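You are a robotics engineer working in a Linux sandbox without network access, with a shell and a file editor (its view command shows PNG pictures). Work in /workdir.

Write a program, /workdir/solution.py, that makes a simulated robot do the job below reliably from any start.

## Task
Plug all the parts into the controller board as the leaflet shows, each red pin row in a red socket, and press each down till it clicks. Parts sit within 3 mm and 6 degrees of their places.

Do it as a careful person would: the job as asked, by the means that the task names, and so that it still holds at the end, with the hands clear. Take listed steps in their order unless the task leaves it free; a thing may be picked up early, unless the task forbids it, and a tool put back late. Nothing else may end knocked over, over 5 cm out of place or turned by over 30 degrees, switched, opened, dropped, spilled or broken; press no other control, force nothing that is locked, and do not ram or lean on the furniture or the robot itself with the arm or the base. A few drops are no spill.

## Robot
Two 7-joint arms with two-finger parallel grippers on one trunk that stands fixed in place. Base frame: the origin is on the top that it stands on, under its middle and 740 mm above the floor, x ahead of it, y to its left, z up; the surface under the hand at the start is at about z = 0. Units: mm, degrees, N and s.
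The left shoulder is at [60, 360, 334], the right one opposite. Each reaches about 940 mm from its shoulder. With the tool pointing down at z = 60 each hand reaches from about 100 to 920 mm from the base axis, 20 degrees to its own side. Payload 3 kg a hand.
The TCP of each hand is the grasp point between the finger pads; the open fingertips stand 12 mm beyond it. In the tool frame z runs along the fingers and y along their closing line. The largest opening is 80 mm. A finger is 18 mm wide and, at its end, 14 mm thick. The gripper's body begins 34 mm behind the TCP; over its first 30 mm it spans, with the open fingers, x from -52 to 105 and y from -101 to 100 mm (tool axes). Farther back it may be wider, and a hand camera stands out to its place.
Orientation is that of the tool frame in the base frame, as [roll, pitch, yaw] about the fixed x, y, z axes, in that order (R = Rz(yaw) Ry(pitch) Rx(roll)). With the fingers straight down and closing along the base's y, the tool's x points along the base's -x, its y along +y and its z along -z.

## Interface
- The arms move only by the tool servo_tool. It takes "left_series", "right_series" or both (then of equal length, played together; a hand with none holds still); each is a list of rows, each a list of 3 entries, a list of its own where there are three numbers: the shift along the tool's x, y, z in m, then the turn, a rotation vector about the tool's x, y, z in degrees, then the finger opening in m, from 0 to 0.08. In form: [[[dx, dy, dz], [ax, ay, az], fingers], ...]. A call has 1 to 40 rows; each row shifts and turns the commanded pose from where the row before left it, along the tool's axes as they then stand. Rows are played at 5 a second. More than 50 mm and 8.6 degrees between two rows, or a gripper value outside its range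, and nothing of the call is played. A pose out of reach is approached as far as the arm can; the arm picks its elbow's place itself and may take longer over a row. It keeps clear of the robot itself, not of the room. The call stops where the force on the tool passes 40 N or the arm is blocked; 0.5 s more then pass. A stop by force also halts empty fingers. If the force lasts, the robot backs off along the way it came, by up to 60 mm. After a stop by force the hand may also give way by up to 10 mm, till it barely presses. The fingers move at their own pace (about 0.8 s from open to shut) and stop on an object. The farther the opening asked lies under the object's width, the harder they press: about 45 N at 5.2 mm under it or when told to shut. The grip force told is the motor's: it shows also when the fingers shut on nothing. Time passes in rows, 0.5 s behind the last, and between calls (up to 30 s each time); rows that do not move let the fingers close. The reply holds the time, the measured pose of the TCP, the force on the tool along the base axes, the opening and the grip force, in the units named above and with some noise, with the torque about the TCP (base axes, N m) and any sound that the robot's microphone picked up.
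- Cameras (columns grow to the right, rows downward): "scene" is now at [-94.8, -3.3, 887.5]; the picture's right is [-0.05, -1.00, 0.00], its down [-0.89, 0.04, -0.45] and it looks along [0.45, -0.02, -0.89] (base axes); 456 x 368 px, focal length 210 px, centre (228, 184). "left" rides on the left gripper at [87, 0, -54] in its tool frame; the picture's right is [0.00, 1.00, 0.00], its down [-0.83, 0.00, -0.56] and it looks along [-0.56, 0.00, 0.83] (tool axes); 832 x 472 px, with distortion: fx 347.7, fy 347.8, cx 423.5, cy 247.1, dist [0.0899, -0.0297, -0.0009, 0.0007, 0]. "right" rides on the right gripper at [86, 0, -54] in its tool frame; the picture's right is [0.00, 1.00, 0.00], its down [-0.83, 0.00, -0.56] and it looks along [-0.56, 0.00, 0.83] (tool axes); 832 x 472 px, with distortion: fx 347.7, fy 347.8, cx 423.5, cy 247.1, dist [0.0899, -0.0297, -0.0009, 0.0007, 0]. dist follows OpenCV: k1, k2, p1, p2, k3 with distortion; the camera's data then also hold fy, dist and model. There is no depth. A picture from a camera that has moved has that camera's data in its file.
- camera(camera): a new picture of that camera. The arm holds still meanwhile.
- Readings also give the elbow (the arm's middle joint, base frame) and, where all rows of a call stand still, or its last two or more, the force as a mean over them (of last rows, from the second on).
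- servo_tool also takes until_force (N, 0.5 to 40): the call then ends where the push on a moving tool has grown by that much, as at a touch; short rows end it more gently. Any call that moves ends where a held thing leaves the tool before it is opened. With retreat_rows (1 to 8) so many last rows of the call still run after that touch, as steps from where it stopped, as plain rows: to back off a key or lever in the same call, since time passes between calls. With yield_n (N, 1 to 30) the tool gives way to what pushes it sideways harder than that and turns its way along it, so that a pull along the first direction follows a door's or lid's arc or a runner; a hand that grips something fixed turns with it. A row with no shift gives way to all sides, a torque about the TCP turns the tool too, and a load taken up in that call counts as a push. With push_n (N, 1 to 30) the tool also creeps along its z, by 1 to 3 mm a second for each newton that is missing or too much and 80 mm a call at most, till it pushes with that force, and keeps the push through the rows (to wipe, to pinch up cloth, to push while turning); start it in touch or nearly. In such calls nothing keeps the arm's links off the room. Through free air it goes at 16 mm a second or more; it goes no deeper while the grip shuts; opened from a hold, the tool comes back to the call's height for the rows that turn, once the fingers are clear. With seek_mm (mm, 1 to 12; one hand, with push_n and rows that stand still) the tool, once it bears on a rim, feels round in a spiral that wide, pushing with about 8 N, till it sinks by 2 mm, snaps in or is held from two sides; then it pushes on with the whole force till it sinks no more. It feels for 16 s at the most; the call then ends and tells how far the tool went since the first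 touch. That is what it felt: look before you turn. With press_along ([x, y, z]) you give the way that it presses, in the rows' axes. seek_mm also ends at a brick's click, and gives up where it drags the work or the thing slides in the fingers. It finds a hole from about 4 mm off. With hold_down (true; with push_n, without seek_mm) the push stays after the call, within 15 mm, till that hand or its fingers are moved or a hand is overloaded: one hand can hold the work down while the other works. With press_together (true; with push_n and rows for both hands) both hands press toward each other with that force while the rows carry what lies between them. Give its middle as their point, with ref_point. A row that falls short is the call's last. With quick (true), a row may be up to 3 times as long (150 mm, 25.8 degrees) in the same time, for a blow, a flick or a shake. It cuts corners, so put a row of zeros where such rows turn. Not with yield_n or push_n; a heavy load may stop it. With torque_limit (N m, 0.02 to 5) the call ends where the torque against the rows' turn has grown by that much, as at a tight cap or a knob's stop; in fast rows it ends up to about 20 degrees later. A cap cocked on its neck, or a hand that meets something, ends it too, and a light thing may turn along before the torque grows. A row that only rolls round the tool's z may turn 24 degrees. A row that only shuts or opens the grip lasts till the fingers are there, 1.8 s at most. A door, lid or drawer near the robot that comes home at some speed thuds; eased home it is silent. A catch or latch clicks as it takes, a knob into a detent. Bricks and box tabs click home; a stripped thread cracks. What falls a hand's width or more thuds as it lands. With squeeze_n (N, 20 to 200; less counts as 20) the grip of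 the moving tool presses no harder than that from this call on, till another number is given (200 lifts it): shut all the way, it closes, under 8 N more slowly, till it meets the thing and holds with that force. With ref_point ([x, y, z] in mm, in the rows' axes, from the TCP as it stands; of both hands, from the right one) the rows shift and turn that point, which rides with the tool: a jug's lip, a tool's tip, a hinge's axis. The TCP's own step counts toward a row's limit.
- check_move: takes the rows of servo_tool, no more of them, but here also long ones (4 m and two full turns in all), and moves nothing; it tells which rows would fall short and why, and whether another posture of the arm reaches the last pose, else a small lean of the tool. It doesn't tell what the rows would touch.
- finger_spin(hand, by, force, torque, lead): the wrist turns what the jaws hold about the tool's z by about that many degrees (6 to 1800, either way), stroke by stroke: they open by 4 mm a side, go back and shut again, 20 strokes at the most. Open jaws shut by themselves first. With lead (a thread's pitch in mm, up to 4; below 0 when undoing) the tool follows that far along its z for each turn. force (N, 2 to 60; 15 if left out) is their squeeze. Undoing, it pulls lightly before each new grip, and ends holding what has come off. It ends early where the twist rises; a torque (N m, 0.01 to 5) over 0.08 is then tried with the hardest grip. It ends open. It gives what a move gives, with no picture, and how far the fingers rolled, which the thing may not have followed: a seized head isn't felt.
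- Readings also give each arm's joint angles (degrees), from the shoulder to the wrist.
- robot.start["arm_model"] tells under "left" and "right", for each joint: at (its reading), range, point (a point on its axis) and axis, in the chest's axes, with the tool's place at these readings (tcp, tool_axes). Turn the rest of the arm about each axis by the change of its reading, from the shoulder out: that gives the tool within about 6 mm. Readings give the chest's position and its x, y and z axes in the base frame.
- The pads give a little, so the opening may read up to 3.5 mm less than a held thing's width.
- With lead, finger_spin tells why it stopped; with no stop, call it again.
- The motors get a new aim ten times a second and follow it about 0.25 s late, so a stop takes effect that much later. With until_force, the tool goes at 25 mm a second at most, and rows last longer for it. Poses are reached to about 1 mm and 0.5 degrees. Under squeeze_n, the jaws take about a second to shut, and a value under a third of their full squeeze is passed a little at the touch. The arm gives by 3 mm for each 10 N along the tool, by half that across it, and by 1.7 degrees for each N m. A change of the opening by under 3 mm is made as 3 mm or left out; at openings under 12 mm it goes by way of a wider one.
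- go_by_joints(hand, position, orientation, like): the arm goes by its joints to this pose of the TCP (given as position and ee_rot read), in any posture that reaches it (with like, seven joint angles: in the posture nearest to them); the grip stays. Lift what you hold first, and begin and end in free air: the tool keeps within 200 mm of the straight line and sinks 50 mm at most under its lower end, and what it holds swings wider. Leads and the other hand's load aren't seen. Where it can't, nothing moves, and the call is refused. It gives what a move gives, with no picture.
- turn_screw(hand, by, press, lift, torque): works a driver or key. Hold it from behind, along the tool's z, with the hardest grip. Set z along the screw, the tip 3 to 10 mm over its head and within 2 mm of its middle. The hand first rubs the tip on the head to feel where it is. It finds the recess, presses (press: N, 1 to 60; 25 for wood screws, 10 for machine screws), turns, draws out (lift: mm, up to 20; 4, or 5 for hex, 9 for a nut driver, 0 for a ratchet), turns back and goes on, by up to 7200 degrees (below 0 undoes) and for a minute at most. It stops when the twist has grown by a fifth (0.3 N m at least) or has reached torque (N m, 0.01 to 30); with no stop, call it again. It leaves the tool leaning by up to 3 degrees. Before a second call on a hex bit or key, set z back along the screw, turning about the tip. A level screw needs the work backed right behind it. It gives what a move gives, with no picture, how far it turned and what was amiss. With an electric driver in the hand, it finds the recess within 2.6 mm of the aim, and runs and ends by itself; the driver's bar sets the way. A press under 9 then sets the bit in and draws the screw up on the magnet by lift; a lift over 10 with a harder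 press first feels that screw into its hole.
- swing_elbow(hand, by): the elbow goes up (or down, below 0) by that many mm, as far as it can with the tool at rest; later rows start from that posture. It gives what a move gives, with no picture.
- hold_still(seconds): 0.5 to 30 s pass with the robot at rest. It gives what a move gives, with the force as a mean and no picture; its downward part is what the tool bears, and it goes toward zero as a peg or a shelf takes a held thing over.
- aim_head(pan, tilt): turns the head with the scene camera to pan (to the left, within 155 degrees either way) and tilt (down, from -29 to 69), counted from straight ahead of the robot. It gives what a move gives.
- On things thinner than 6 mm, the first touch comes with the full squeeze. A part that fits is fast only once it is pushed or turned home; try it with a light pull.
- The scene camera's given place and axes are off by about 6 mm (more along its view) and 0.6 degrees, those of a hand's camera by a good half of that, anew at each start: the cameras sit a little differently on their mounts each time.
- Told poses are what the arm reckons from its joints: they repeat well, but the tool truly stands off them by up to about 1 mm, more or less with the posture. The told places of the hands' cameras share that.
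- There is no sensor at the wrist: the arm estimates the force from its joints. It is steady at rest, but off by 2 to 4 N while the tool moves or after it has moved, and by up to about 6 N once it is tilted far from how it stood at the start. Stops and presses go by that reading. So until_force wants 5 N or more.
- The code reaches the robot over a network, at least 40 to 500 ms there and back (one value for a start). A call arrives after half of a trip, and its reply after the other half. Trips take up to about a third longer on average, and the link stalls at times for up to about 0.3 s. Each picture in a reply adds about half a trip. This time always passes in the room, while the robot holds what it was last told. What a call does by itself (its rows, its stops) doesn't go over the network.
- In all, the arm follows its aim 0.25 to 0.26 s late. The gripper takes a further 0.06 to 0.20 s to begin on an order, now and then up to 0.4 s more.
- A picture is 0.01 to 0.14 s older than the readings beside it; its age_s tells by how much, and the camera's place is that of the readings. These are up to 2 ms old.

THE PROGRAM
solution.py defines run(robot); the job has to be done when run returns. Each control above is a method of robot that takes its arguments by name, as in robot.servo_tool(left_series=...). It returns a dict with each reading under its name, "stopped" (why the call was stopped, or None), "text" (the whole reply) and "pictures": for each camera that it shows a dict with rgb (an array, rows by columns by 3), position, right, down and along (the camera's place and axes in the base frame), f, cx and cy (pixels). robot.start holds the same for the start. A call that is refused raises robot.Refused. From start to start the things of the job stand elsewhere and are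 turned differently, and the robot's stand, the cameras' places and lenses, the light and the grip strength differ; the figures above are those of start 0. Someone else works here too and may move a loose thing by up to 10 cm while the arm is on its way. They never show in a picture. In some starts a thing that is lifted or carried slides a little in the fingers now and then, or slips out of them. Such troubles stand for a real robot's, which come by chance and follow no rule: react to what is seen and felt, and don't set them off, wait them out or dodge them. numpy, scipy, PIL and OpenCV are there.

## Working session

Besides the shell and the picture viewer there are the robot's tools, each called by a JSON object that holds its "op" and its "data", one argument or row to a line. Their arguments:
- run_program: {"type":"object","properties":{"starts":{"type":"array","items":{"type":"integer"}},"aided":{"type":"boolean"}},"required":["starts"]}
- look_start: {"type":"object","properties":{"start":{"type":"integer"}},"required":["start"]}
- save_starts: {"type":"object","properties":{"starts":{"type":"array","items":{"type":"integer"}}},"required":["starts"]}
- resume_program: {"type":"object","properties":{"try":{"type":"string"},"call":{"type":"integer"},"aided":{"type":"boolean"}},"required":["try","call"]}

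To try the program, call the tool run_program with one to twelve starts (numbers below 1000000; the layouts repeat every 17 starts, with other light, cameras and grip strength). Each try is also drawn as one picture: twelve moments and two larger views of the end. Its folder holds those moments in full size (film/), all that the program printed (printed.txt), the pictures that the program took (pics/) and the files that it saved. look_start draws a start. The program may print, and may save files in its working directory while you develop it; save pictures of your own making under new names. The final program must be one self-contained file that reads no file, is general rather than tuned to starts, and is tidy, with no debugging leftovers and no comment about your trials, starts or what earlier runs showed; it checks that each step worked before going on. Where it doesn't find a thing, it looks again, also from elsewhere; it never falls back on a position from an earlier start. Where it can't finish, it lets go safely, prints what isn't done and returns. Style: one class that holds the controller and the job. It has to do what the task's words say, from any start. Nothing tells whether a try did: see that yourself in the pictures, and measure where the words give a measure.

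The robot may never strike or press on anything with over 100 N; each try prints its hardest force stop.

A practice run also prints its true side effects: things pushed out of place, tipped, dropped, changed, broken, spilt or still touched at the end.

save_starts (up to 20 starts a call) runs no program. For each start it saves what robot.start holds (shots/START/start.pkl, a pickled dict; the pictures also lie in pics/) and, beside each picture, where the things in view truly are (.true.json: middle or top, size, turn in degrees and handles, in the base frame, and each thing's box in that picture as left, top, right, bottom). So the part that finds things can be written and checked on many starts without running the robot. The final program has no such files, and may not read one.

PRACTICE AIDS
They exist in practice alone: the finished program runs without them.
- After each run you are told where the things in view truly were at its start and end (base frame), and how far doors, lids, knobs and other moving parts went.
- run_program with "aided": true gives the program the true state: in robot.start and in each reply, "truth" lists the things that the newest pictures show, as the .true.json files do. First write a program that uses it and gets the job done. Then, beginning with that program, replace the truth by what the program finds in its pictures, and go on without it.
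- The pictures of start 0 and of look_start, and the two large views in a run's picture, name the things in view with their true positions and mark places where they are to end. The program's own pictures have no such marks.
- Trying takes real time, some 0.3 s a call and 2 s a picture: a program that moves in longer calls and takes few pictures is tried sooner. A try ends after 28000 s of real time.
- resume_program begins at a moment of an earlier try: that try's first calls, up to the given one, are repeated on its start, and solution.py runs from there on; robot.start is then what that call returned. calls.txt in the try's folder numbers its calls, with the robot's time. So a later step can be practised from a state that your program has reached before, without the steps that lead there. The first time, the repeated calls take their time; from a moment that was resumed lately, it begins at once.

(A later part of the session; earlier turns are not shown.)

```bash
cd /workdir && cat src/a_head.py src/b_geom.py src/c_colours.py
```

```text
from types import SimpleNamespace as Record

import cv2
import numpy as np
from scipy.sparse.csgraph import dijkstra
from scipy.spatial.transform import Rotation


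# ---------------------------------------------------------------------------------------------
# Geometry. Poses are 4 x 4 matrices in mm. A box is a 5 x 3 array: its axes, middle, half sizes.
# ---------------------------------------------------------------------------------------------
def unit(v):
    return v / np.maximum(np.linalg.norm(v, axis=-1, keepdims=True), 1e-9)


def turn(axis, degrees):
    """Rotation matrices about 'x', 'y', 'z' or a vector, for any array of angles."""
    axis = np.eye(3)["xyz".index(axis)] if isinstance(axis, str) else unit(np.asarray(axis, float))
    a = np.radians(degrees)[..., None, None]
    k = np.cross(np.eye(3), axis)
    return np.eye(3) + np.sin(a) * k + (1 - np.cos(a)) * (k @ k)


def pose(rot=np.eye(3), at=(0, 0, 0)):
    rot, at = np.asarray(rot, float), np.asarray(at, float)
    out = np.zeros(np.broadcast_shapes(rot.shape[:-2], at.shape[:-1]) + (4, 4))
    out[..., :3, :3], out[..., :3, 3], out[..., 3, 3] = rot, at, 1
    return out


def shift(x=0.0, y=0.0, z=0.0):
    return pose(at=np.stack(np.broadcast_arrays(x, y, z), -1))


def inverse(T):
    return np.linalg.inv(T)


def carry(T, points):
    return np.asarray(points, float) @ np.swapaxes(T[..., :3, :3], -1, -2) + (
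        T[:3, 3] if T.ndim == 2 else T[..., None, :3, 3])


def twist(six):
    """The pose made of a shift and a rotation vector (radians)."""
    six = np.asarray(six, float)
    return pose(Rotation.from_rotvec(six[..., 3:]).as_matrix(), six[..., :3])


def untwist(T):
    return np.concatenate([T[..., :3, 3], Rotation.from_matrix(T[..., :3, :3]).as_rotvec()], -1)


def apart(A, B):
    """Distance (mm) and angle (degrees) between poses."""
    trace = (A[..., :3, :3] * B[..., :3, :3]).sum((-1, -2))
    return (np.linalg.norm(A[..., :3, 3] - B[..., :3, 3], axis=-1),
            np.degrees(np.arccos(np.clip((trace - 1) / 2, -1, 1))))


def angle(a, b):
    return np.degrees(np.arccos(np.clip((unit(a) * unit(b)).sum(-1), -1, 1)))


def angle_about(axis, a, b):
    return np.degrees(np.arctan2((np.cross(a, b) * axis).sum(-1), (a * b).sum(-1)))


def grid(*axes):
    return np.stack(np.meshgrid(*axes, indexing="ij"), -1).reshape(-1, len(axes)).astype(float)


def sphere_points(n):
    z = 1 - (2 * np.arange(n) + 1) / n
    a = np.arange(n) * np.pi * (3 - 5 ** 0.5)
    return np.stack([np.sqrt(1 - z * z) * np.cos(a), np.sqrt(1 - z * z) * np.sin(a), z], -1)


def facing(directions):
    """Rotations whose z axes are the given directions."""
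    z = unit(directions)
    x = unit(np.cross(np.where(np.abs(z[..., 1:2]) < 0.9, [0, 1.0, 0], [1.0, 0, 0]), z))
    return np.stack([x, np.cross(z, x), z], -1)


def box(middle, size, rot=np.eye(3)):
    return np.vstack([rot.T, middle, np.divide(size, 2)])


def placed(T, boxes):
    """Boxes (n, 5, 3) carried by poses (..., 4, 4)."""
    out = boxes[..., :4, :] @ np.swapaxes(T[..., None, :3, :3], -1, -2)
    out[..., 3, :] += T[..., None, :3, 3]
    return np.concatenate([out, np.broadcast_to(boxes[..., 4:, :], out.shape[:-2] + (1, 3))], -2)


def corners(boxes):
    signs = grid((-1, 1), (-1, 1), (-1, 1))
    return boxes[..., 3:4, :] + (signs * boxes[..., 4:, :]) @ boxes[..., :3, :]


def point_gaps(points, boxes):
    """Signed distance from points (..., p, 3) to boxes (..., n, 5, 3): (..., p, n)."""
    offset = points[..., None, :, :] - boxes[..., 3:4, :]
    d = np.abs(offset @ np.swapaxes(boxes[..., :3, :], -1, -2)) - boxes[..., 4:, :]
    return np.swapaxes(np.linalg.norm(np.maximum(d, 0), axis=-1) + np.minimum(d.max(-1), 0), -1, -2)


def box_gaps(A, B, far=30.0):
    """For each box of A (..., m, 5, 3) its gap to the nearest of B (..., n, 5, 3), up to `far`."""
    near = point_gaps(A[..., 3, :], B) - np.linalg.norm(A[..., 4, :], axis=-1)[..., None] < far
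    out = np.full(near.shape, far)
    a = np.broadcast_to(A[..., :, None, :, :], near.shape + (5, 3))[near]
    b = np.broadcast_to(B[..., None, :, :, :], near.shape + (5, 3))[near]
    R = a[:, :3] @ np.swapaxes(b[:, :3], 1, 2)
    t, ha, hb, S = np.einsum("nij,nj->ni", a[:, :3], b[:, 3] - a[:, 3]), a[:, 4], b[:, 4], np.abs(R)
    gap = np.maximum((np.abs(t) - ha - np.einsum("nij,nj->ni", S, hb)).max(1),
                     (np.abs(np.einsum("nij,ni->nj", R, t)) - hb - np.einsum("nij,ni->nj", S, ha)).max(1))
    close = gap < far
    R, t, ha, hb, S = R[close], t[close, :, None], ha[close, :, None], hb[close, None], S[close]
    i, j = [1, 2, 0], [2, 0, 1]
    edge = (np.abs(t[:, j] * R[:, i] - t[:, i] * R[:, j]) - ha[:, i] * S[:, j] - ha[:, j] * S[:, i]
            - hb[:, :, i] * S[:, :, j] - hb[:, :, j] * S[:, :, i])
    edge = np.where(S < 0.999, edge / np.sqrt(np.maximum(1 - R * R, 1e-6)), -np.inf)
    gap[close] = np.maximum(gap[close], edge.max((1, 2), initial=-np.inf))
    out[near] = np.minimum(gap, far)
    return out.min(-1, initial=far)


def first_hit(origins, rays, boxes):
    """How far along each ray (..., 3) the first box lies, in lengths of the ray, and which it is."""
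    o = np.einsum("nij,...nj->...ni", boxes[:, :3], origins[..., None, :] - boxes[:, 3])
    d = np.einsum("nij,...j->...ni", boxes[:, :3], rays) + 1e-9
    t1, t2 = (-boxes[:, 4] - o) / d, (boxes[:, 4] - o) / d
    enter, leave = np.minimum(t1, t2).max(-1), np.maximum(t1, t2).min(-1)
    t = np.where((enter < leave) & (leave > 0), enter, np.inf)
    return t.min(-1), t.argmin(-1)


# ---------------------------------------------------------------------------------------------
# The arms and hands
# ---------------------------------------------------------------------------------------------
DOWN = np.diag([-1.0, 1.0, -1.0])
TIP = 12.0
PALM = np.array([box((0, 0, -52), (42, 208, 36)), box((0, 0, -90), (52, 208, 42)),
                 box((-40, 0, -60), (24, 32, 36)), box((90, 0, -63), (28, 26, 26), turn("y", -34)),
                 box((52, 0, -81), (62, 10, 12), turn("y", -22)), box((0, 55, -133), (50, 76, 40))])
FINGER = np.array([box((0, 7, 3.3), (18, 14, 17.4)), box((0, 16, -13), (20, 8, 22), turn("x", 28)),
                   box((0, 19, -28), (22, 15, 13))])


def hand_boxes(opening):
    """The two pads, the four finger shanks and the hand's body, in the tool frame."""
    side = shift(y=np.asarray(opening, float) / 2)
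    one, other = placed(side, FINGER), placed(pose(turn("z", 180)) @ side, FINGER)
    palm = np.broadcast_to(PALM, one.shape[:-3] + PALM.shape)
    return np.concatenate([one[..., :1, :, :], other[..., :1, :, :], one[..., 1:, :, :],
                           other[..., 1:, :, :], palm], -3)


def read_arm(start, hand):
    """Link lengths and joint senses of an arm whose joints turn about z, y, z, y, z, y, z."""
    model = start["arm_model"][hand]
    p, axis, tool_z = np.array(model["point"]), np.array(model["axis"]), np.array(model["tool_axes"][2])
    along = np.array([axis[0, 2], 1, axis[2] @ (p[2] - p[1]), 1, axis[4] @ (p[4] - p[3]), 1, axis[6] @ tool_z])
    reach = np.array(model["tcp"]) - p[4]
    return Record(shoulder=p[0] + start["chest position"], sense=np.sign(along), range=np.array(model["range"]),
                  upper=np.linalg.norm(p[2] - p[1]), offset=np.linalg.norm(p[3] - p[2]),
                  fore=abs(axis[4] @ (p[4] - p[3])), wrist=np.linalg.norm(np.cross(reach, tool_z)),
                  tool=reach @ tool_z)


def arm_shape(arm, q):
    """For joint angles (n, 7): the tool's poses and the middles of the balls of ARM_RADII."""
    R, frames = np.eye(3), []
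    for axis, a in zip("zyzyzyz", (q * arm.sense).T):
        R = R @ turn(axis, a)
        frames.append(R)
    elbow = arm.shoulder + frames[2] @ [arm.offset, 0, arm.upper]
    wrist = elbow + frames[3] @ [-arm.offset, 0, arm.fore]
    neck = wrist + frames[5] @ [-arm.wrist, 0, 0]
    balls = ([arm.shoulder + frames[0] @ [0, y, 0] for y in (-65, 65)]
             + [arm.shoulder + frames[2] @ [0, 0, z] for z in (130, 220)]
             + [elbow + frames[3] @ [0, y, 0] for y in (-50, 50)]
             + [wrist + frames[4] @ p for p in ([0, 0, -270], [0, 0, -190], [0, 55, -100], [0, -55, -100],
                                                [0, 75, 0], [0, -75, 0], [0, 0, 0])]
             + [neck + R @ [0, 0, z] for z in (-20, 30, 70)])
    return pose(R, neck + R[..., 2] * arm.tool), np.stack(balls, -2)


ARM_RADII = np.array([65, 65, 65, 65, 62, 62, 62, 60, 45, 45, 55, 55, 60, 52, 50, 50.0])


def solve_arm(arm, tools, steps=72):
    """All postures that reach the tool poses (n, 4, 4): joint angles and the index of the pose."""
    swing = np.arange(steps)[:, None] * 2 * np.pi / steps
    x, y, z7, at = (np.repeat(tools[:, None, :3, k], steps, 1) for k in range(4))
    out = np.cos(swing) * x + np.sin(swing) * y
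    reach = at - arm.tool * z7 - arm.wrist * out - arm.shoulder
    bend = np.radians(np.arange(arm.range[3, 1], 30, -1.0))
    ahead = arm.fore + arm.upper * np.cos(bend) + arm.offset * np.sin(bend)
    aside = arm.offset * (np.cos(bend) - 1) - arm.upper * np.sin(bend)
    spans, span = np.hypot(ahead, aside), np.linalg.norm(reach, axis=-1)
    bend, ahead, aside = (np.interp(span, spans, v)[..., None] for v in (bend, ahead, aside))
    m, n = (reach * out).sum(-1, keepdims=True), (reach * z7).sum(-1, keepdims=True)
    ok = (ahead < np.hypot(m, n))[..., 0] & (span > spans[0]) & (span < spans[-1])
    index = np.nonzero(ok)[0]
    y, z7, out, reach, bend, ahead, aside, m, n = (v[ok] for v in (y, z7, out, reach, bend, ahead, aside, m, n))
    up, left, found = np.array([0, 0, 1.0]), np.array([0, 1.0, 0]), []
    for side in (1, -1):
        lean = np.arctan2(n, m) + side * np.arccos(ahead / np.hypot(m, n))
        z5 = np.cos(lean) * out + np.sin(lean) * z7
        x5 = (reach - ahead * z5) / aside
        z3 = np.cos(bend) * z5 - np.sin(bend) * x5
        for flip in (1, -1):
            axes = [left, up, flip * unit(np.cross(up, z3)), z3, np.cross(z5, x5), z5, np.cross(out, z7), z7, y]
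            found.append(np.stack([angle_about(axes[k + 1], axes[k], axes[k + 2]) for k in range(7)], -1))
    middle = arm.range.mean(1)
    q = (np.vstack(found) * arm.sense - middle + 180) % 360 - 180 + middle
    ok = ((q > arm.range[:, 0] + 3) & (q < arm.range[:, 1] - 3)).all(1)
    return q[ok], np.tile(index, 4)[ok]


def follow(arm, q, tool):
    """The posture in which the arm ends when its tool is led in a straight line to a pose."""
    start = arm_shape(arm, q[None])[0][0]
    way = untwist(inverse(start) @ tool)
    steps = int(max(np.linalg.norm(way[:3]) / 15, np.linalg.norm(way[3:]) / 0.08)) + 1
    scale, path = np.array([1, 1, 1, 300, 300, 300]), []
    for share in np.minimum(np.arange(1, steps + 3) / steps, 1):
        T = arm_shape(arm, q + np.vstack([np.zeros(7), 0.1 * np.eye(7)]))[0]
        errors = untwist(inverse(T[0]) @ np.concatenate([T[1:], (start @ twist(way * share))[None]])) * scale
        J = errors[:7].T / 0.1
        q = q + J.T @ np.linalg.solve(J @ J.T + 0.01 * np.eye(6), errors[7])
        q = np.clip(q, arm.range[:, 0] + 1, arm.range[:, 1] - 1)
        path.append(q)
    miss = apart(arm_shape(arm, q[None])[0][0], tool)
    return np.array(path) if miss[0] < 1 and miss[1] < 0.5 else None


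def awkwardness(arm, q):
    """What a posture costs, in seconds of travel that are worth spending to avoid it."""
    room = np.minimum(q - arm.range[:, 0], arm.range[:, 1] - q)
    margin = np.array([25, 25, 25, 14, 25, 22, 20])
    return (6 * (np.maximum(0, 1 - room / margin) ** 2).sum(-1) + (q[..., 2] / 55) ** 2
            + (q[..., 0] / 85) ** 4 + (q[..., 4] / 130) ** 2 + (np.maximum(0, 55 - q[..., 3]) / 15) ** 2)


# ---------------------------------------------------------------------------------------------
# Colours and shapes
# ---------------------------------------------------------------------------------------------
# Red, green and blue in even light; how far the depth of colour, the hue and the brightness stray
COLOURS = dict(
    table=(200, 170, 122, 0.05, 0.025, 0.15), mat=(92, 130, 170, 0.06, 0.025, 0.15),
    foam=(225, 162, 168, 0.05, 0.025, 0.15), ply=(195, 170, 125, 0.08, 0.04, 0.35),
    pcb=(35, 115, 62, 0.22, 0.07, 0.3), green=(65, 150, 75, 0.15, 0.06, 0.3),
    red=(175, 40, 35, 0.3, 0.08, 0.35), blue=(40, 90, 180, 0.16, 0.06, 0.3),
    navy=(30, 60, 115, 0.22, 0.08, 0.35), purple=(95, 55, 125, 0.15, 0.12, 0.35),
    yellow=(185, 150, 25, 0.17, 0.06, 0.3), gold=(150, 115, 55, 0.2, 0.1, 0.5),
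    black=(45, 45, 45, 0.1, 0.1, 0.45), slate=(80, 80, 82, 0.05, 0.05, 0.35),
    metal=(165, 160, 155, 0.08, 0.06, 0.4), white=(195, 190, 182, 0.06, 0.04, 0.3))
COLOUR = {name: k for k, name in enumerate([*COLOURS, "any"])}
ANY = COLOUR["any"]
PAINTS = np.array(list(COLOURS.values()), np.float32)[:, :3] / 255
STRAYS = np.array(list(COLOURS.values()), np.float32)[:, 3:]


def row(count, pitch=2.54):
    return (np.arange(count) - (count - 1) / 2) * pitch


def shape_of(*pieces):
    """Each piece: colour, (length, width) or a diameter, the x's and y's of its copies, bottom, top."""
    boxes, colour, group = [], [], []
    for k, (name, size, xs, ys, bottom, top) in enumerate(pieces):
        turns = np.arange(0, 180, 22.5) if np.isscalar(size) else [0]
        size = size * np.array([0.98, 0.195]) if np.isscalar(size) else size
        for x, y, a in grid(np.atleast_1d(xs), np.atleast_1d(ys), turns):
            boxes.append(box((x, y, (bottom + top) / 2), (*size, top - bottom), turn("z", a)))
            colour.append(COLOUR[name])
            group.append(k)
    return shaped(np.array(boxes), np.array(colour), np.array(group))


def shaped(boxes, colour=ANY, group=None):
    points = corners(boxes).reshape(-1, 3)
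    return Record(boxes=boxes, colour=np.broadcast_to(colour, len(boxes)), glimpses={},
                  group=np.arange(len(boxes)) if group is None else group,
                  middle=(points.min(0) + points.max(0)) / 2, size=np.ptp(points, axis=0))


def joined(*shapes):
    """One shape made of (pose, shape) pairs."""
    first = np.cumsum([0] + [shape.group.max() + 1 for _, shape in shapes])
    return shaped(np.vstack([placed(T, shape.boxes) for T, shape in shapes]),
                  np.concatenate([shape.colour for _, shape in shapes]),
                  np.concatenate([shape.group + k for (_, shape), k in zip(shapes, first)]))
```

```bash
cd /workdir && cat src/d_vision.py
```

```text
# ---------------------------------------------------------------------------------------------
# Seeing: a shape is drawn as a camera would see it and moved until drawing and picture agree
# ---------------------------------------------------------------------------------------------
def told_pose(picture):
    u, _, v = np.linalg.svd(np.array([picture["right"], picture["down"], picture["along"]]).T)
    return pose(u @ v, picture["position"])


def read_lens(picture):
    """A camera's matrix, its distortion and the ray of each of its pixels."""
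    height, width = picture["rgb"].shape[:2]
    K = np.array([[picture["f"], 0, picture["cx"]], [0, picture.get("fy", picture["f"]), picture["cy"]], [0, 0, 1]])
    dist = np.array(picture.get("dist", np.zeros(5)), float)
    flat = cv2.undistortPointsIter(grid(range(height), range(width))[:, None, ::-1].copy(), K, dist, None, None,
                                   (cv2.TERM_CRITERIA_COUNT, 20, 0)).reshape(height, width, 2)
    return Record(K=K, dist=dist, size=np.array([width, height]),
                  rays=np.dstack([flat, np.ones((height, width))]).astype(np.float32))


def project(view, points):
    """Pixels (..., 2) of points in the base frame."""
    local = (points - view.pose[:3, 3].astype(points.dtype)) @ view.pose[:3, :3].astype(points.dtype)
    depth = np.maximum(local[..., 2], 1)
    x, y = local[..., 0] / depth, local[..., 1] / depth
    (k1, k2, p1, p2, k3), K = view.lens.dist.tolist(), view.lens.K.tolist()
    r = np.minimum(x * x + y * y, 2.2)
    radial = 1 + r * (k1 + r * (k2 + r * k3))
    return np.stack([(x * radial + 2 * p1 * x * y + p2 * (r + 2 * x * x)) * K[0][0] + K[0][2],
                     (y * radial + p1 * (r + 2 * y * y) + 2 * p2 * x * y) * K[1][1] + K[1][2]], -1)


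def blur(image, sigma):
    return cv2.GaussianBlur(image, (0, 0), sigma, borderType=cv2.BORDER_REPLICATE) if sigma else image


def spread(image, weight, sigma):
    """The image's local mean over the weighted pixels."""
    return (blur(image * weight[..., None], sigma) + 1e-4 * image) / (blur(weight, sigma) + 1e-4)[..., None]


def cut(view, points, border, around, fine=2):
    """The piece of a picture near some points, with the known things `around` drawn into it."""
    points = points.reshape(-1, 3)
    pixels = project(view, points)
    scale = view.lens.K[0, 0] / max((points.mean(0) - view.pose[:3, 3]) @ view.pose[:3, 2], 50)
    border = 4 + border * scale
    low = np.maximum(pixels.min(0) - border, 0).astype(int)
    high = np.minimum(pixels.max(0) + border + 1, view.lens.size).astype(int)
    if (high - low < 8).any():
        return None
    j, i = np.meshgrid(*(np.arange(n * fine, dtype=np.float32) for n in high - low))
    slant = lambda k: ((k % fine + 0.5) / fine - 0.5) / fine
    u, v = (j + 0.5) / fine - 0.5 + slant(i), (i + 0.5) / fine - 0.5 - slant(j)
    rays = cv2.remap(view.lens.rays, u + int(low[0]), v + int(low[1]), cv2.INTER_LINEAR,
                     borderMode=cv2.BORDER_REPLICATE)
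    window = np.s_[low[1]:high[1], low[0]:high[0]]
    patch = Record(view=view, low=low, fine=fine, window=window, image=view.image[window], rays=rays,
                   scale=scale, evidence={})
    around = joined((np.eye(4), around), (np.eye(4), view.robot))
    patch.hidden, face = draw(patch, around.boxes)
    patch.expected = np.where(face >= 0, around.colour[face // 3], ANY)
    return patch


def cuts(views, points, border, around, fine=2):
    return [patch for patch in (cut(view, points, border, around, fine) for view in views) if patch]


def draw(patch, boxes):
    """The depth along each ray and the face that it meets: 3 x the box's index + the axis, or -1."""
    view, shape = patch.view, patch.rays.shape[:2]
    depth, face = np.full(shape, np.inf, np.float32), np.full(shape, -1, np.int32)
    points = corners(boxes)
    ahead = (points - view.pose[:3, 3]) @ view.pose[:3, 2]
    pixels = (project(view, points) - patch.low + 0.5) * patch.fine
    pad = 2 + 0.03 * np.ptp(pixels, axis=1).max(-1, keepdims=True) + 1e4 * (ahead.min(1, keepdims=True) < 5)
    low, high = (np.clip(p, 0, shape[::-1]).astype(int) for p in (pixels.min(1) - pad, pixels.max(1) + pad))
    axes = (boxes[:, :3] @ view.pose[:3, :3]).astype(np.float32)
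    eye = np.einsum("nij,nj->ni", boxes[:, :3], view.pose[:3, 3] - boxes[:, 3]).astype(np.float32)
    half = boxes[:, 4].astype(np.float32)
    for k in np.nonzero((high > low).all(1) & (ahead.max(1) > 5))[0]:
        window = np.s_[low[k, 1]:high[k, 1], low[k, 0]:high[k, 0]]
        rays = patch.rays[window]
        slope = 1 / (axes[k] @ rays.reshape(-1, 3).T + np.float32(1e-9)).reshape((3,) + rays.shape[:2])
        middle, reach = -eye[k, :, None, None] * slope, half[k, :, None, None] * np.abs(slope)
        enter = middle - reach
        t = enter.max(0)
        hit = (t < (middle + reach).min(0)) & (t < depth[window]) & (t > 5)
        np.copyto(depth[window], t, where=hit)
        np.copyto(face[window], 3 * k + (enter[1] == t) + 2 * ((enter[2] == t) & (enter[1] != t)), where=hit)
    return depth, face


def paint(patch, shape, T):
    """Draw a shape with each kind of face in the colour that the picture shows there."""
    size, fine = patch.image.shape[1::-1], patch.fine
    shrink = lambda a: cv2.resize(a.astype(np.float32), size, interpolation=cv2.INTER_AREA)
    grow = lambda a: cv2.resize(a, None, fx=fine, fy=fine, interpolation=cv2.INTER_NEAREST)
    depth, face = draw(patch, placed(T, shape.boxes))
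    covered = (patch.hidden < depth - 1) & (face >= 0)
    label = np.where((face >= 0) & ~covered, shape.group[face // 3] * 3 + face % 3 + 1, 0)
    cover = shrink(label > 0)
    behind = spread(patch.image, (blur(cover, 1.0) < 0.1).astype(np.float32), 2.0)
    count, flat = np.maximum(np.bincount(label.ravel()), 1), label.ravel()
    colours, drawn = np.zeros((len(count), 3), np.float32), 0
    for _ in range(3):
        miss = grow(patch.image - drawn).reshape(-1, 3)
        colours += np.stack([np.bincount(flat, c) for c in miss.T], -1) / count[:, None]
        colours[0] = 0
        drawn = blur(shrink(colours.take(label, 0)) + behind * (1 - cover)[..., None], patch.view.softness)
    front = shrink(cv2.erode(np.where(label > 0, depth, 1e4), np.ones((4 * fine + 1,) * 2, np.uint8)))
    foreign = np.where(patch.expected == ANY, patch.hidden, np.inf)
    near = foreign.reshape(size[1], fine, size[0], fine).min((1, 3)) < front
    usable = (front < 2e3) & (blur(near.astype(np.float32) * (front < 2e3), 1.0) < 0.05)
    return Record(drawn=drawn, front=front, usable=usable, cover=cover, label=label, face=face, colours=colours)


def pull(patch, shape, T, smear):
    """The normal equations for a small move of the shape in its own frame, and what is left to explain."""
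    view, art = patch.view, paint(patch, shape, T)
    drawn, use = blur(art.drawn, smear), art.usable
    miss = blur(patch.image, smear) - drawn
    miss -= spread(miss, use.astype(np.float32), 3 + 2 * smear)
    slope = np.stack(np.gradient(drawn, axis=(1, 0)), -1)[use]
    rays, front = view.lens.rays[patch.window][use], art.front[use][:, None]
    to_camera = inverse(view.pose) @ T
    points = carry(inverse(to_camera), rays * front)
    flow = np.stack([to_camera[k, :3] - rays[:, k:k + 1] * to_camera[2, :3] for k in (0, 1)], 1)
    flow *= view.lens.K[0, 0] / front[..., None]
    J = slope @ np.concatenate([flow, np.cross(points[:, None], flow)], -1)
    miss = miss[use]
    tolerance = 0.02 + 0.6 * np.linalg.norm(slope, axis=(1, 2))
    weight = 1 / (tolerance ** 2 + (miss ** 2).sum(1))
    weighted = (J * weight[:, None, None]).reshape(-1, 6)
    return weighted.T @ J.reshape(-1, 6), -weighted.T @ miss.ravel(), art


def align(shape, patches, T, smears=(2, 2, 1, 1, 0.5, 0.5, 0, 0), firmness=(0.3,) * 3 + (30,) * 3):
    """Refine a shape's pose by its edges; firmness ties it to where it was."""
    start, tie, H = T, np.diag(firmness) if np.ndim(firmness) == 1 else firmness, np.zeros((6, 6))
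    for smear in smears:
        H, g = tie.copy(), -tie @ untwist(inverse(start) @ T)
        for patch in patches:
            h, pulled, _ = pull(patch, shape, T, smear)
            H, g = H + h, g + pulled
        step = 1.3 * np.linalg.solve(H, g)
        T = T @ twist(step / max(1, np.linalg.norm(step[:3]) / 2.5, np.linalg.norm(step[3:]) / 0.15))
    return T, H


def tones(rgb):
    """Two numbers for the tint and one for the brightness."""
    grey = rgb.mean(-1, keepdims=True)
    tint = rgb @ np.array([[0.7071, 0.4082], [-0.7071, 0.4082], [0, -0.8165]], np.float32)
    return np.concatenate([tint / (grey + 0.04), np.log(grey + 0.02)], -1)


def even_light(patch):
    """The patch's picture with the light's tint and the shadows taken out, as told by the known surfaces."""
    expected = patch.expected[::patch.fine, ::patch.fine]
    plain = expected <= COLOUR["pcb"]
    gain = np.log((patch.image + 0.02) / (PAINTS[expected * plain] + 0.02))
    usual = np.median(gain[plain], 0) if plain.sum() > 200 else np.full(3, -0.2, np.float32)
    gain -= usual
    fits = plain & (np.ptp(gain, axis=-1) < 0.25) & (np.abs(gain.mean(-1)) < 0.9)
    weight = fits * np.where(expected == COLOUR["pcb"], np.float32(0.1), np.float32(1))
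    small = cv2.resize(np.dstack([gain * weight[..., None], weight]), None, fx=0.25, fy=0.25,
                       interpolation=cv2.INTER_AREA)
    small = cv2.resize(blur(small, max(1, 1.5 * patch.scale)), expected.shape[::-1])
    return (patch.image + 0.02) / np.exp(usual + small[..., :3] / (small[..., 3:] + 0.01)) - 0.02


def evidence(patch, smear=0.0):
    """For each pixel and colour, how much likelier that colour is than what should be seen there."""
    if not patch.evidence:
        tone, expected = tones(even_light(patch)), patch.expected[::patch.fine, ::patch.fine]
        reach = np.ones((2 * int(0.8 * patch.scale + 1.5) + 1,) * 2, np.uint8)
        near = lambda k: cv2.dilate((expected == k).astype(np.uint8), reach) > 0
        likeness = np.empty((ANY + 1,) + expected.shape, np.float32)
        for k, (middle, strays) in enumerate(zip(tones(PAINTS), STRAYS)):
            c, s = unit(middle[:2] + np.float32(1e-4))
            off = (tone - middle) @ (np.array([[c, -s, 0], [s, c, 0], [0, 0, 1]], np.float32) / strays)
            likeness[k] = -5 * np.log1p((off * off).sum(-1) / 7) - np.log(strays.prod())
        likeness[ANY] = likeness[COLOUR["pcb"]:ANY].max(0)
        slots = np.maximum(likeness[COLOUR["mat"]], likeness[COLOUR["black"]]) - 2.5
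        usual = np.where(near(COLOUR["foam"]), np.maximum(slots, 0), 0)
        for k in np.unique(expected):
            usual = np.where(near(k), np.maximum(usual, likeness[k] - (k == ANY)), usual)
        patch.evidence[0.0] = np.clip(likeness - usual, -3, 3).astype(np.float32)
    if smear not in patch.evidence:
        patch.evidence[smear] = np.array([blur(layer, smear * patch.scale) for layer in patch.evidence[0.0]])
    return patch.evidence[smear]


WAYS = sphere_points(240)


def glimpse(shape, way):
    """Evenly spread points of a shape as it looks along one of WAYS: places, colours, area of each."""
    if way not in shape.glimpses:
        count, axes = 120 if shape.size.max() < 100 else 1200, facing(WAYS[way])
        flat = corners(shape.boxes).reshape(-1, 3) @ axes
        steps = np.arange(5 * count)[:, None] * [0.7548777, 0.5698403, 0] % 1
        origins = (flat.min(0) + steps * np.ptp(flat, axis=0) - [0, 0, 1]) @ axes.T
        t, which = first_hit(origins, WAYS[way], shape.boxes)
        hit = np.nonzero(np.isfinite(t))[0]
        area = len(hit) / len(t) * np.ptp(flat, axis=0)[:2].prod() / count
        hit = np.resize(hit, count)
        shape.glimpses[way] = ((origins[hit] + t[hit, None] * WAYS[way]).astype(np.float32),
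                               shape.colour[which[hit]], area)
    return shape.glimpses[way]


def glimpses(shape, view, T):
    """For each of the poses T, the points of the shape that the camera sees, their colours and area."""
    toward = np.einsum("ni,nij->nj", carry(T, shape.middle[None])[:, 0] - view.pose[:3, 3], T[:, :3, :3])
    ways, index = np.unique((toward @ WAYS.T).argmax(1), return_inverse=True)
    points, colours, area = (np.array(v)[index] for v in zip(*(glimpse(shape, way) for way in ways)))
    return carry(T.astype(np.float32), points), colours, area


def rate(shape, patches, T, smear):
    """A quick score for each of many poses: the evidence under the shape's points, times their area."""
    if len(T) > 1500:
        return np.concatenate([rate(shape, patches, some, smear) for some in np.array_split(T, len(T) // 1000 + 1)])
    scores = np.zeros(len(T))
    for patch in patches:
        view, layers = patch.view, evidence(patch, smear)
        points, colours, area = glimpses(shape, view, T)
        u, v = np.moveaxis(np.rint(project(view, points) - patch.low).astype(int), -1, 0)
        inside = (u >= 0) & (v >= 0) & (u < layers.shape[2]) & (v < layers.shape[1])
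        u, v = u * inside, v * inside
        seen = inside & ((points - view.pose[:3, 3]) @ view.pose[:3, 2] < patch.hidden[v * patch.fine, u * patch.fine] + 2)
        scores += (layers[colours, v, u] * seen).sum(1) * area
    return scores


def climb(shape, patches, T, mm, degrees, smears, axes=np.eye(3), tries=40):
    """Improve each of the poses by ever smaller random steps along and about the axes; the best come first."""
    random = np.random.default_rng(0)
    steps = np.r_[np.broadcast_to(mm, 3), np.radians(np.broadcast_to(degrees, 3))]
    for k, smear in enumerate(smears):
        noise = random.normal(size=(len(T), tries, 6)) * steps * 0.65 ** k * (random.random((len(T), tries, 6)) < 0.6)
        noise[:, 0] = 0
        frame = pose(axes, carry(T, shape.middle[None]))
        trials = frame @ twist(noise.reshape(-1, 6)).reshape(len(T), tries, 4, 4) @ inverse(frame) @ T[:, None]
        scores = rate(shape, patches, trials.reshape(-1, 4, 4), smear).reshape(len(T), tries)
        order = np.argsort(-scores.max(1))
        T = trials[order, scores.argmax(1)[order]]
    return T


def distinct(T, mm, degrees, count):
    """The first few of the poses that differ from all before them."""
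    kept = []
    while len(T) and len(kept) < count:
        kept.append(T[0])
        off, turned = apart(T, T[0])
        T = T[(off > mm) | (turned > degrees)]
    return np.array(kept)


def judge(shape, patches, T):
    """A pose's full score, the mean evidence on the shape, the share of it in sight, and the spill round it."""
    score = area = whole = spill = rim = 1e-6
    for patch in patches:
        layers, fine = evidence(patch), patch.fine
        depth, face = draw(patch, placed(T, shape.boxes))
        v, u = np.nonzero((face >= 0) & (depth < patch.hidden + 1))
        each = 1 / (patch.scale * fine) ** 2
        score += layers[shape.colour[face[v, u] // 3], v // fine, u // fine].sum() * each
        area += len(v) * each
        _, colours, sizes = glimpses(shape, patch.view, T[None])
        whole += sizes[0] * colours.size
        away = cv2.distanceTransform((face[::fine, ::fine] < 0).astype(np.uint8), cv2.DIST_L2, 3)
        ring = (away > 1.5 + 0.7 * patch.scale) & (away < 1.5 + 3.5 * patch.scale)
        spill += np.maximum(layers[:, ring][np.unique(shape.colour)].max(0), 0).sum()
        rim += ring.sum()
    return Record(pose=T, score=score, mean=score / area, seen=area / whole, spill=spill / rim)
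```

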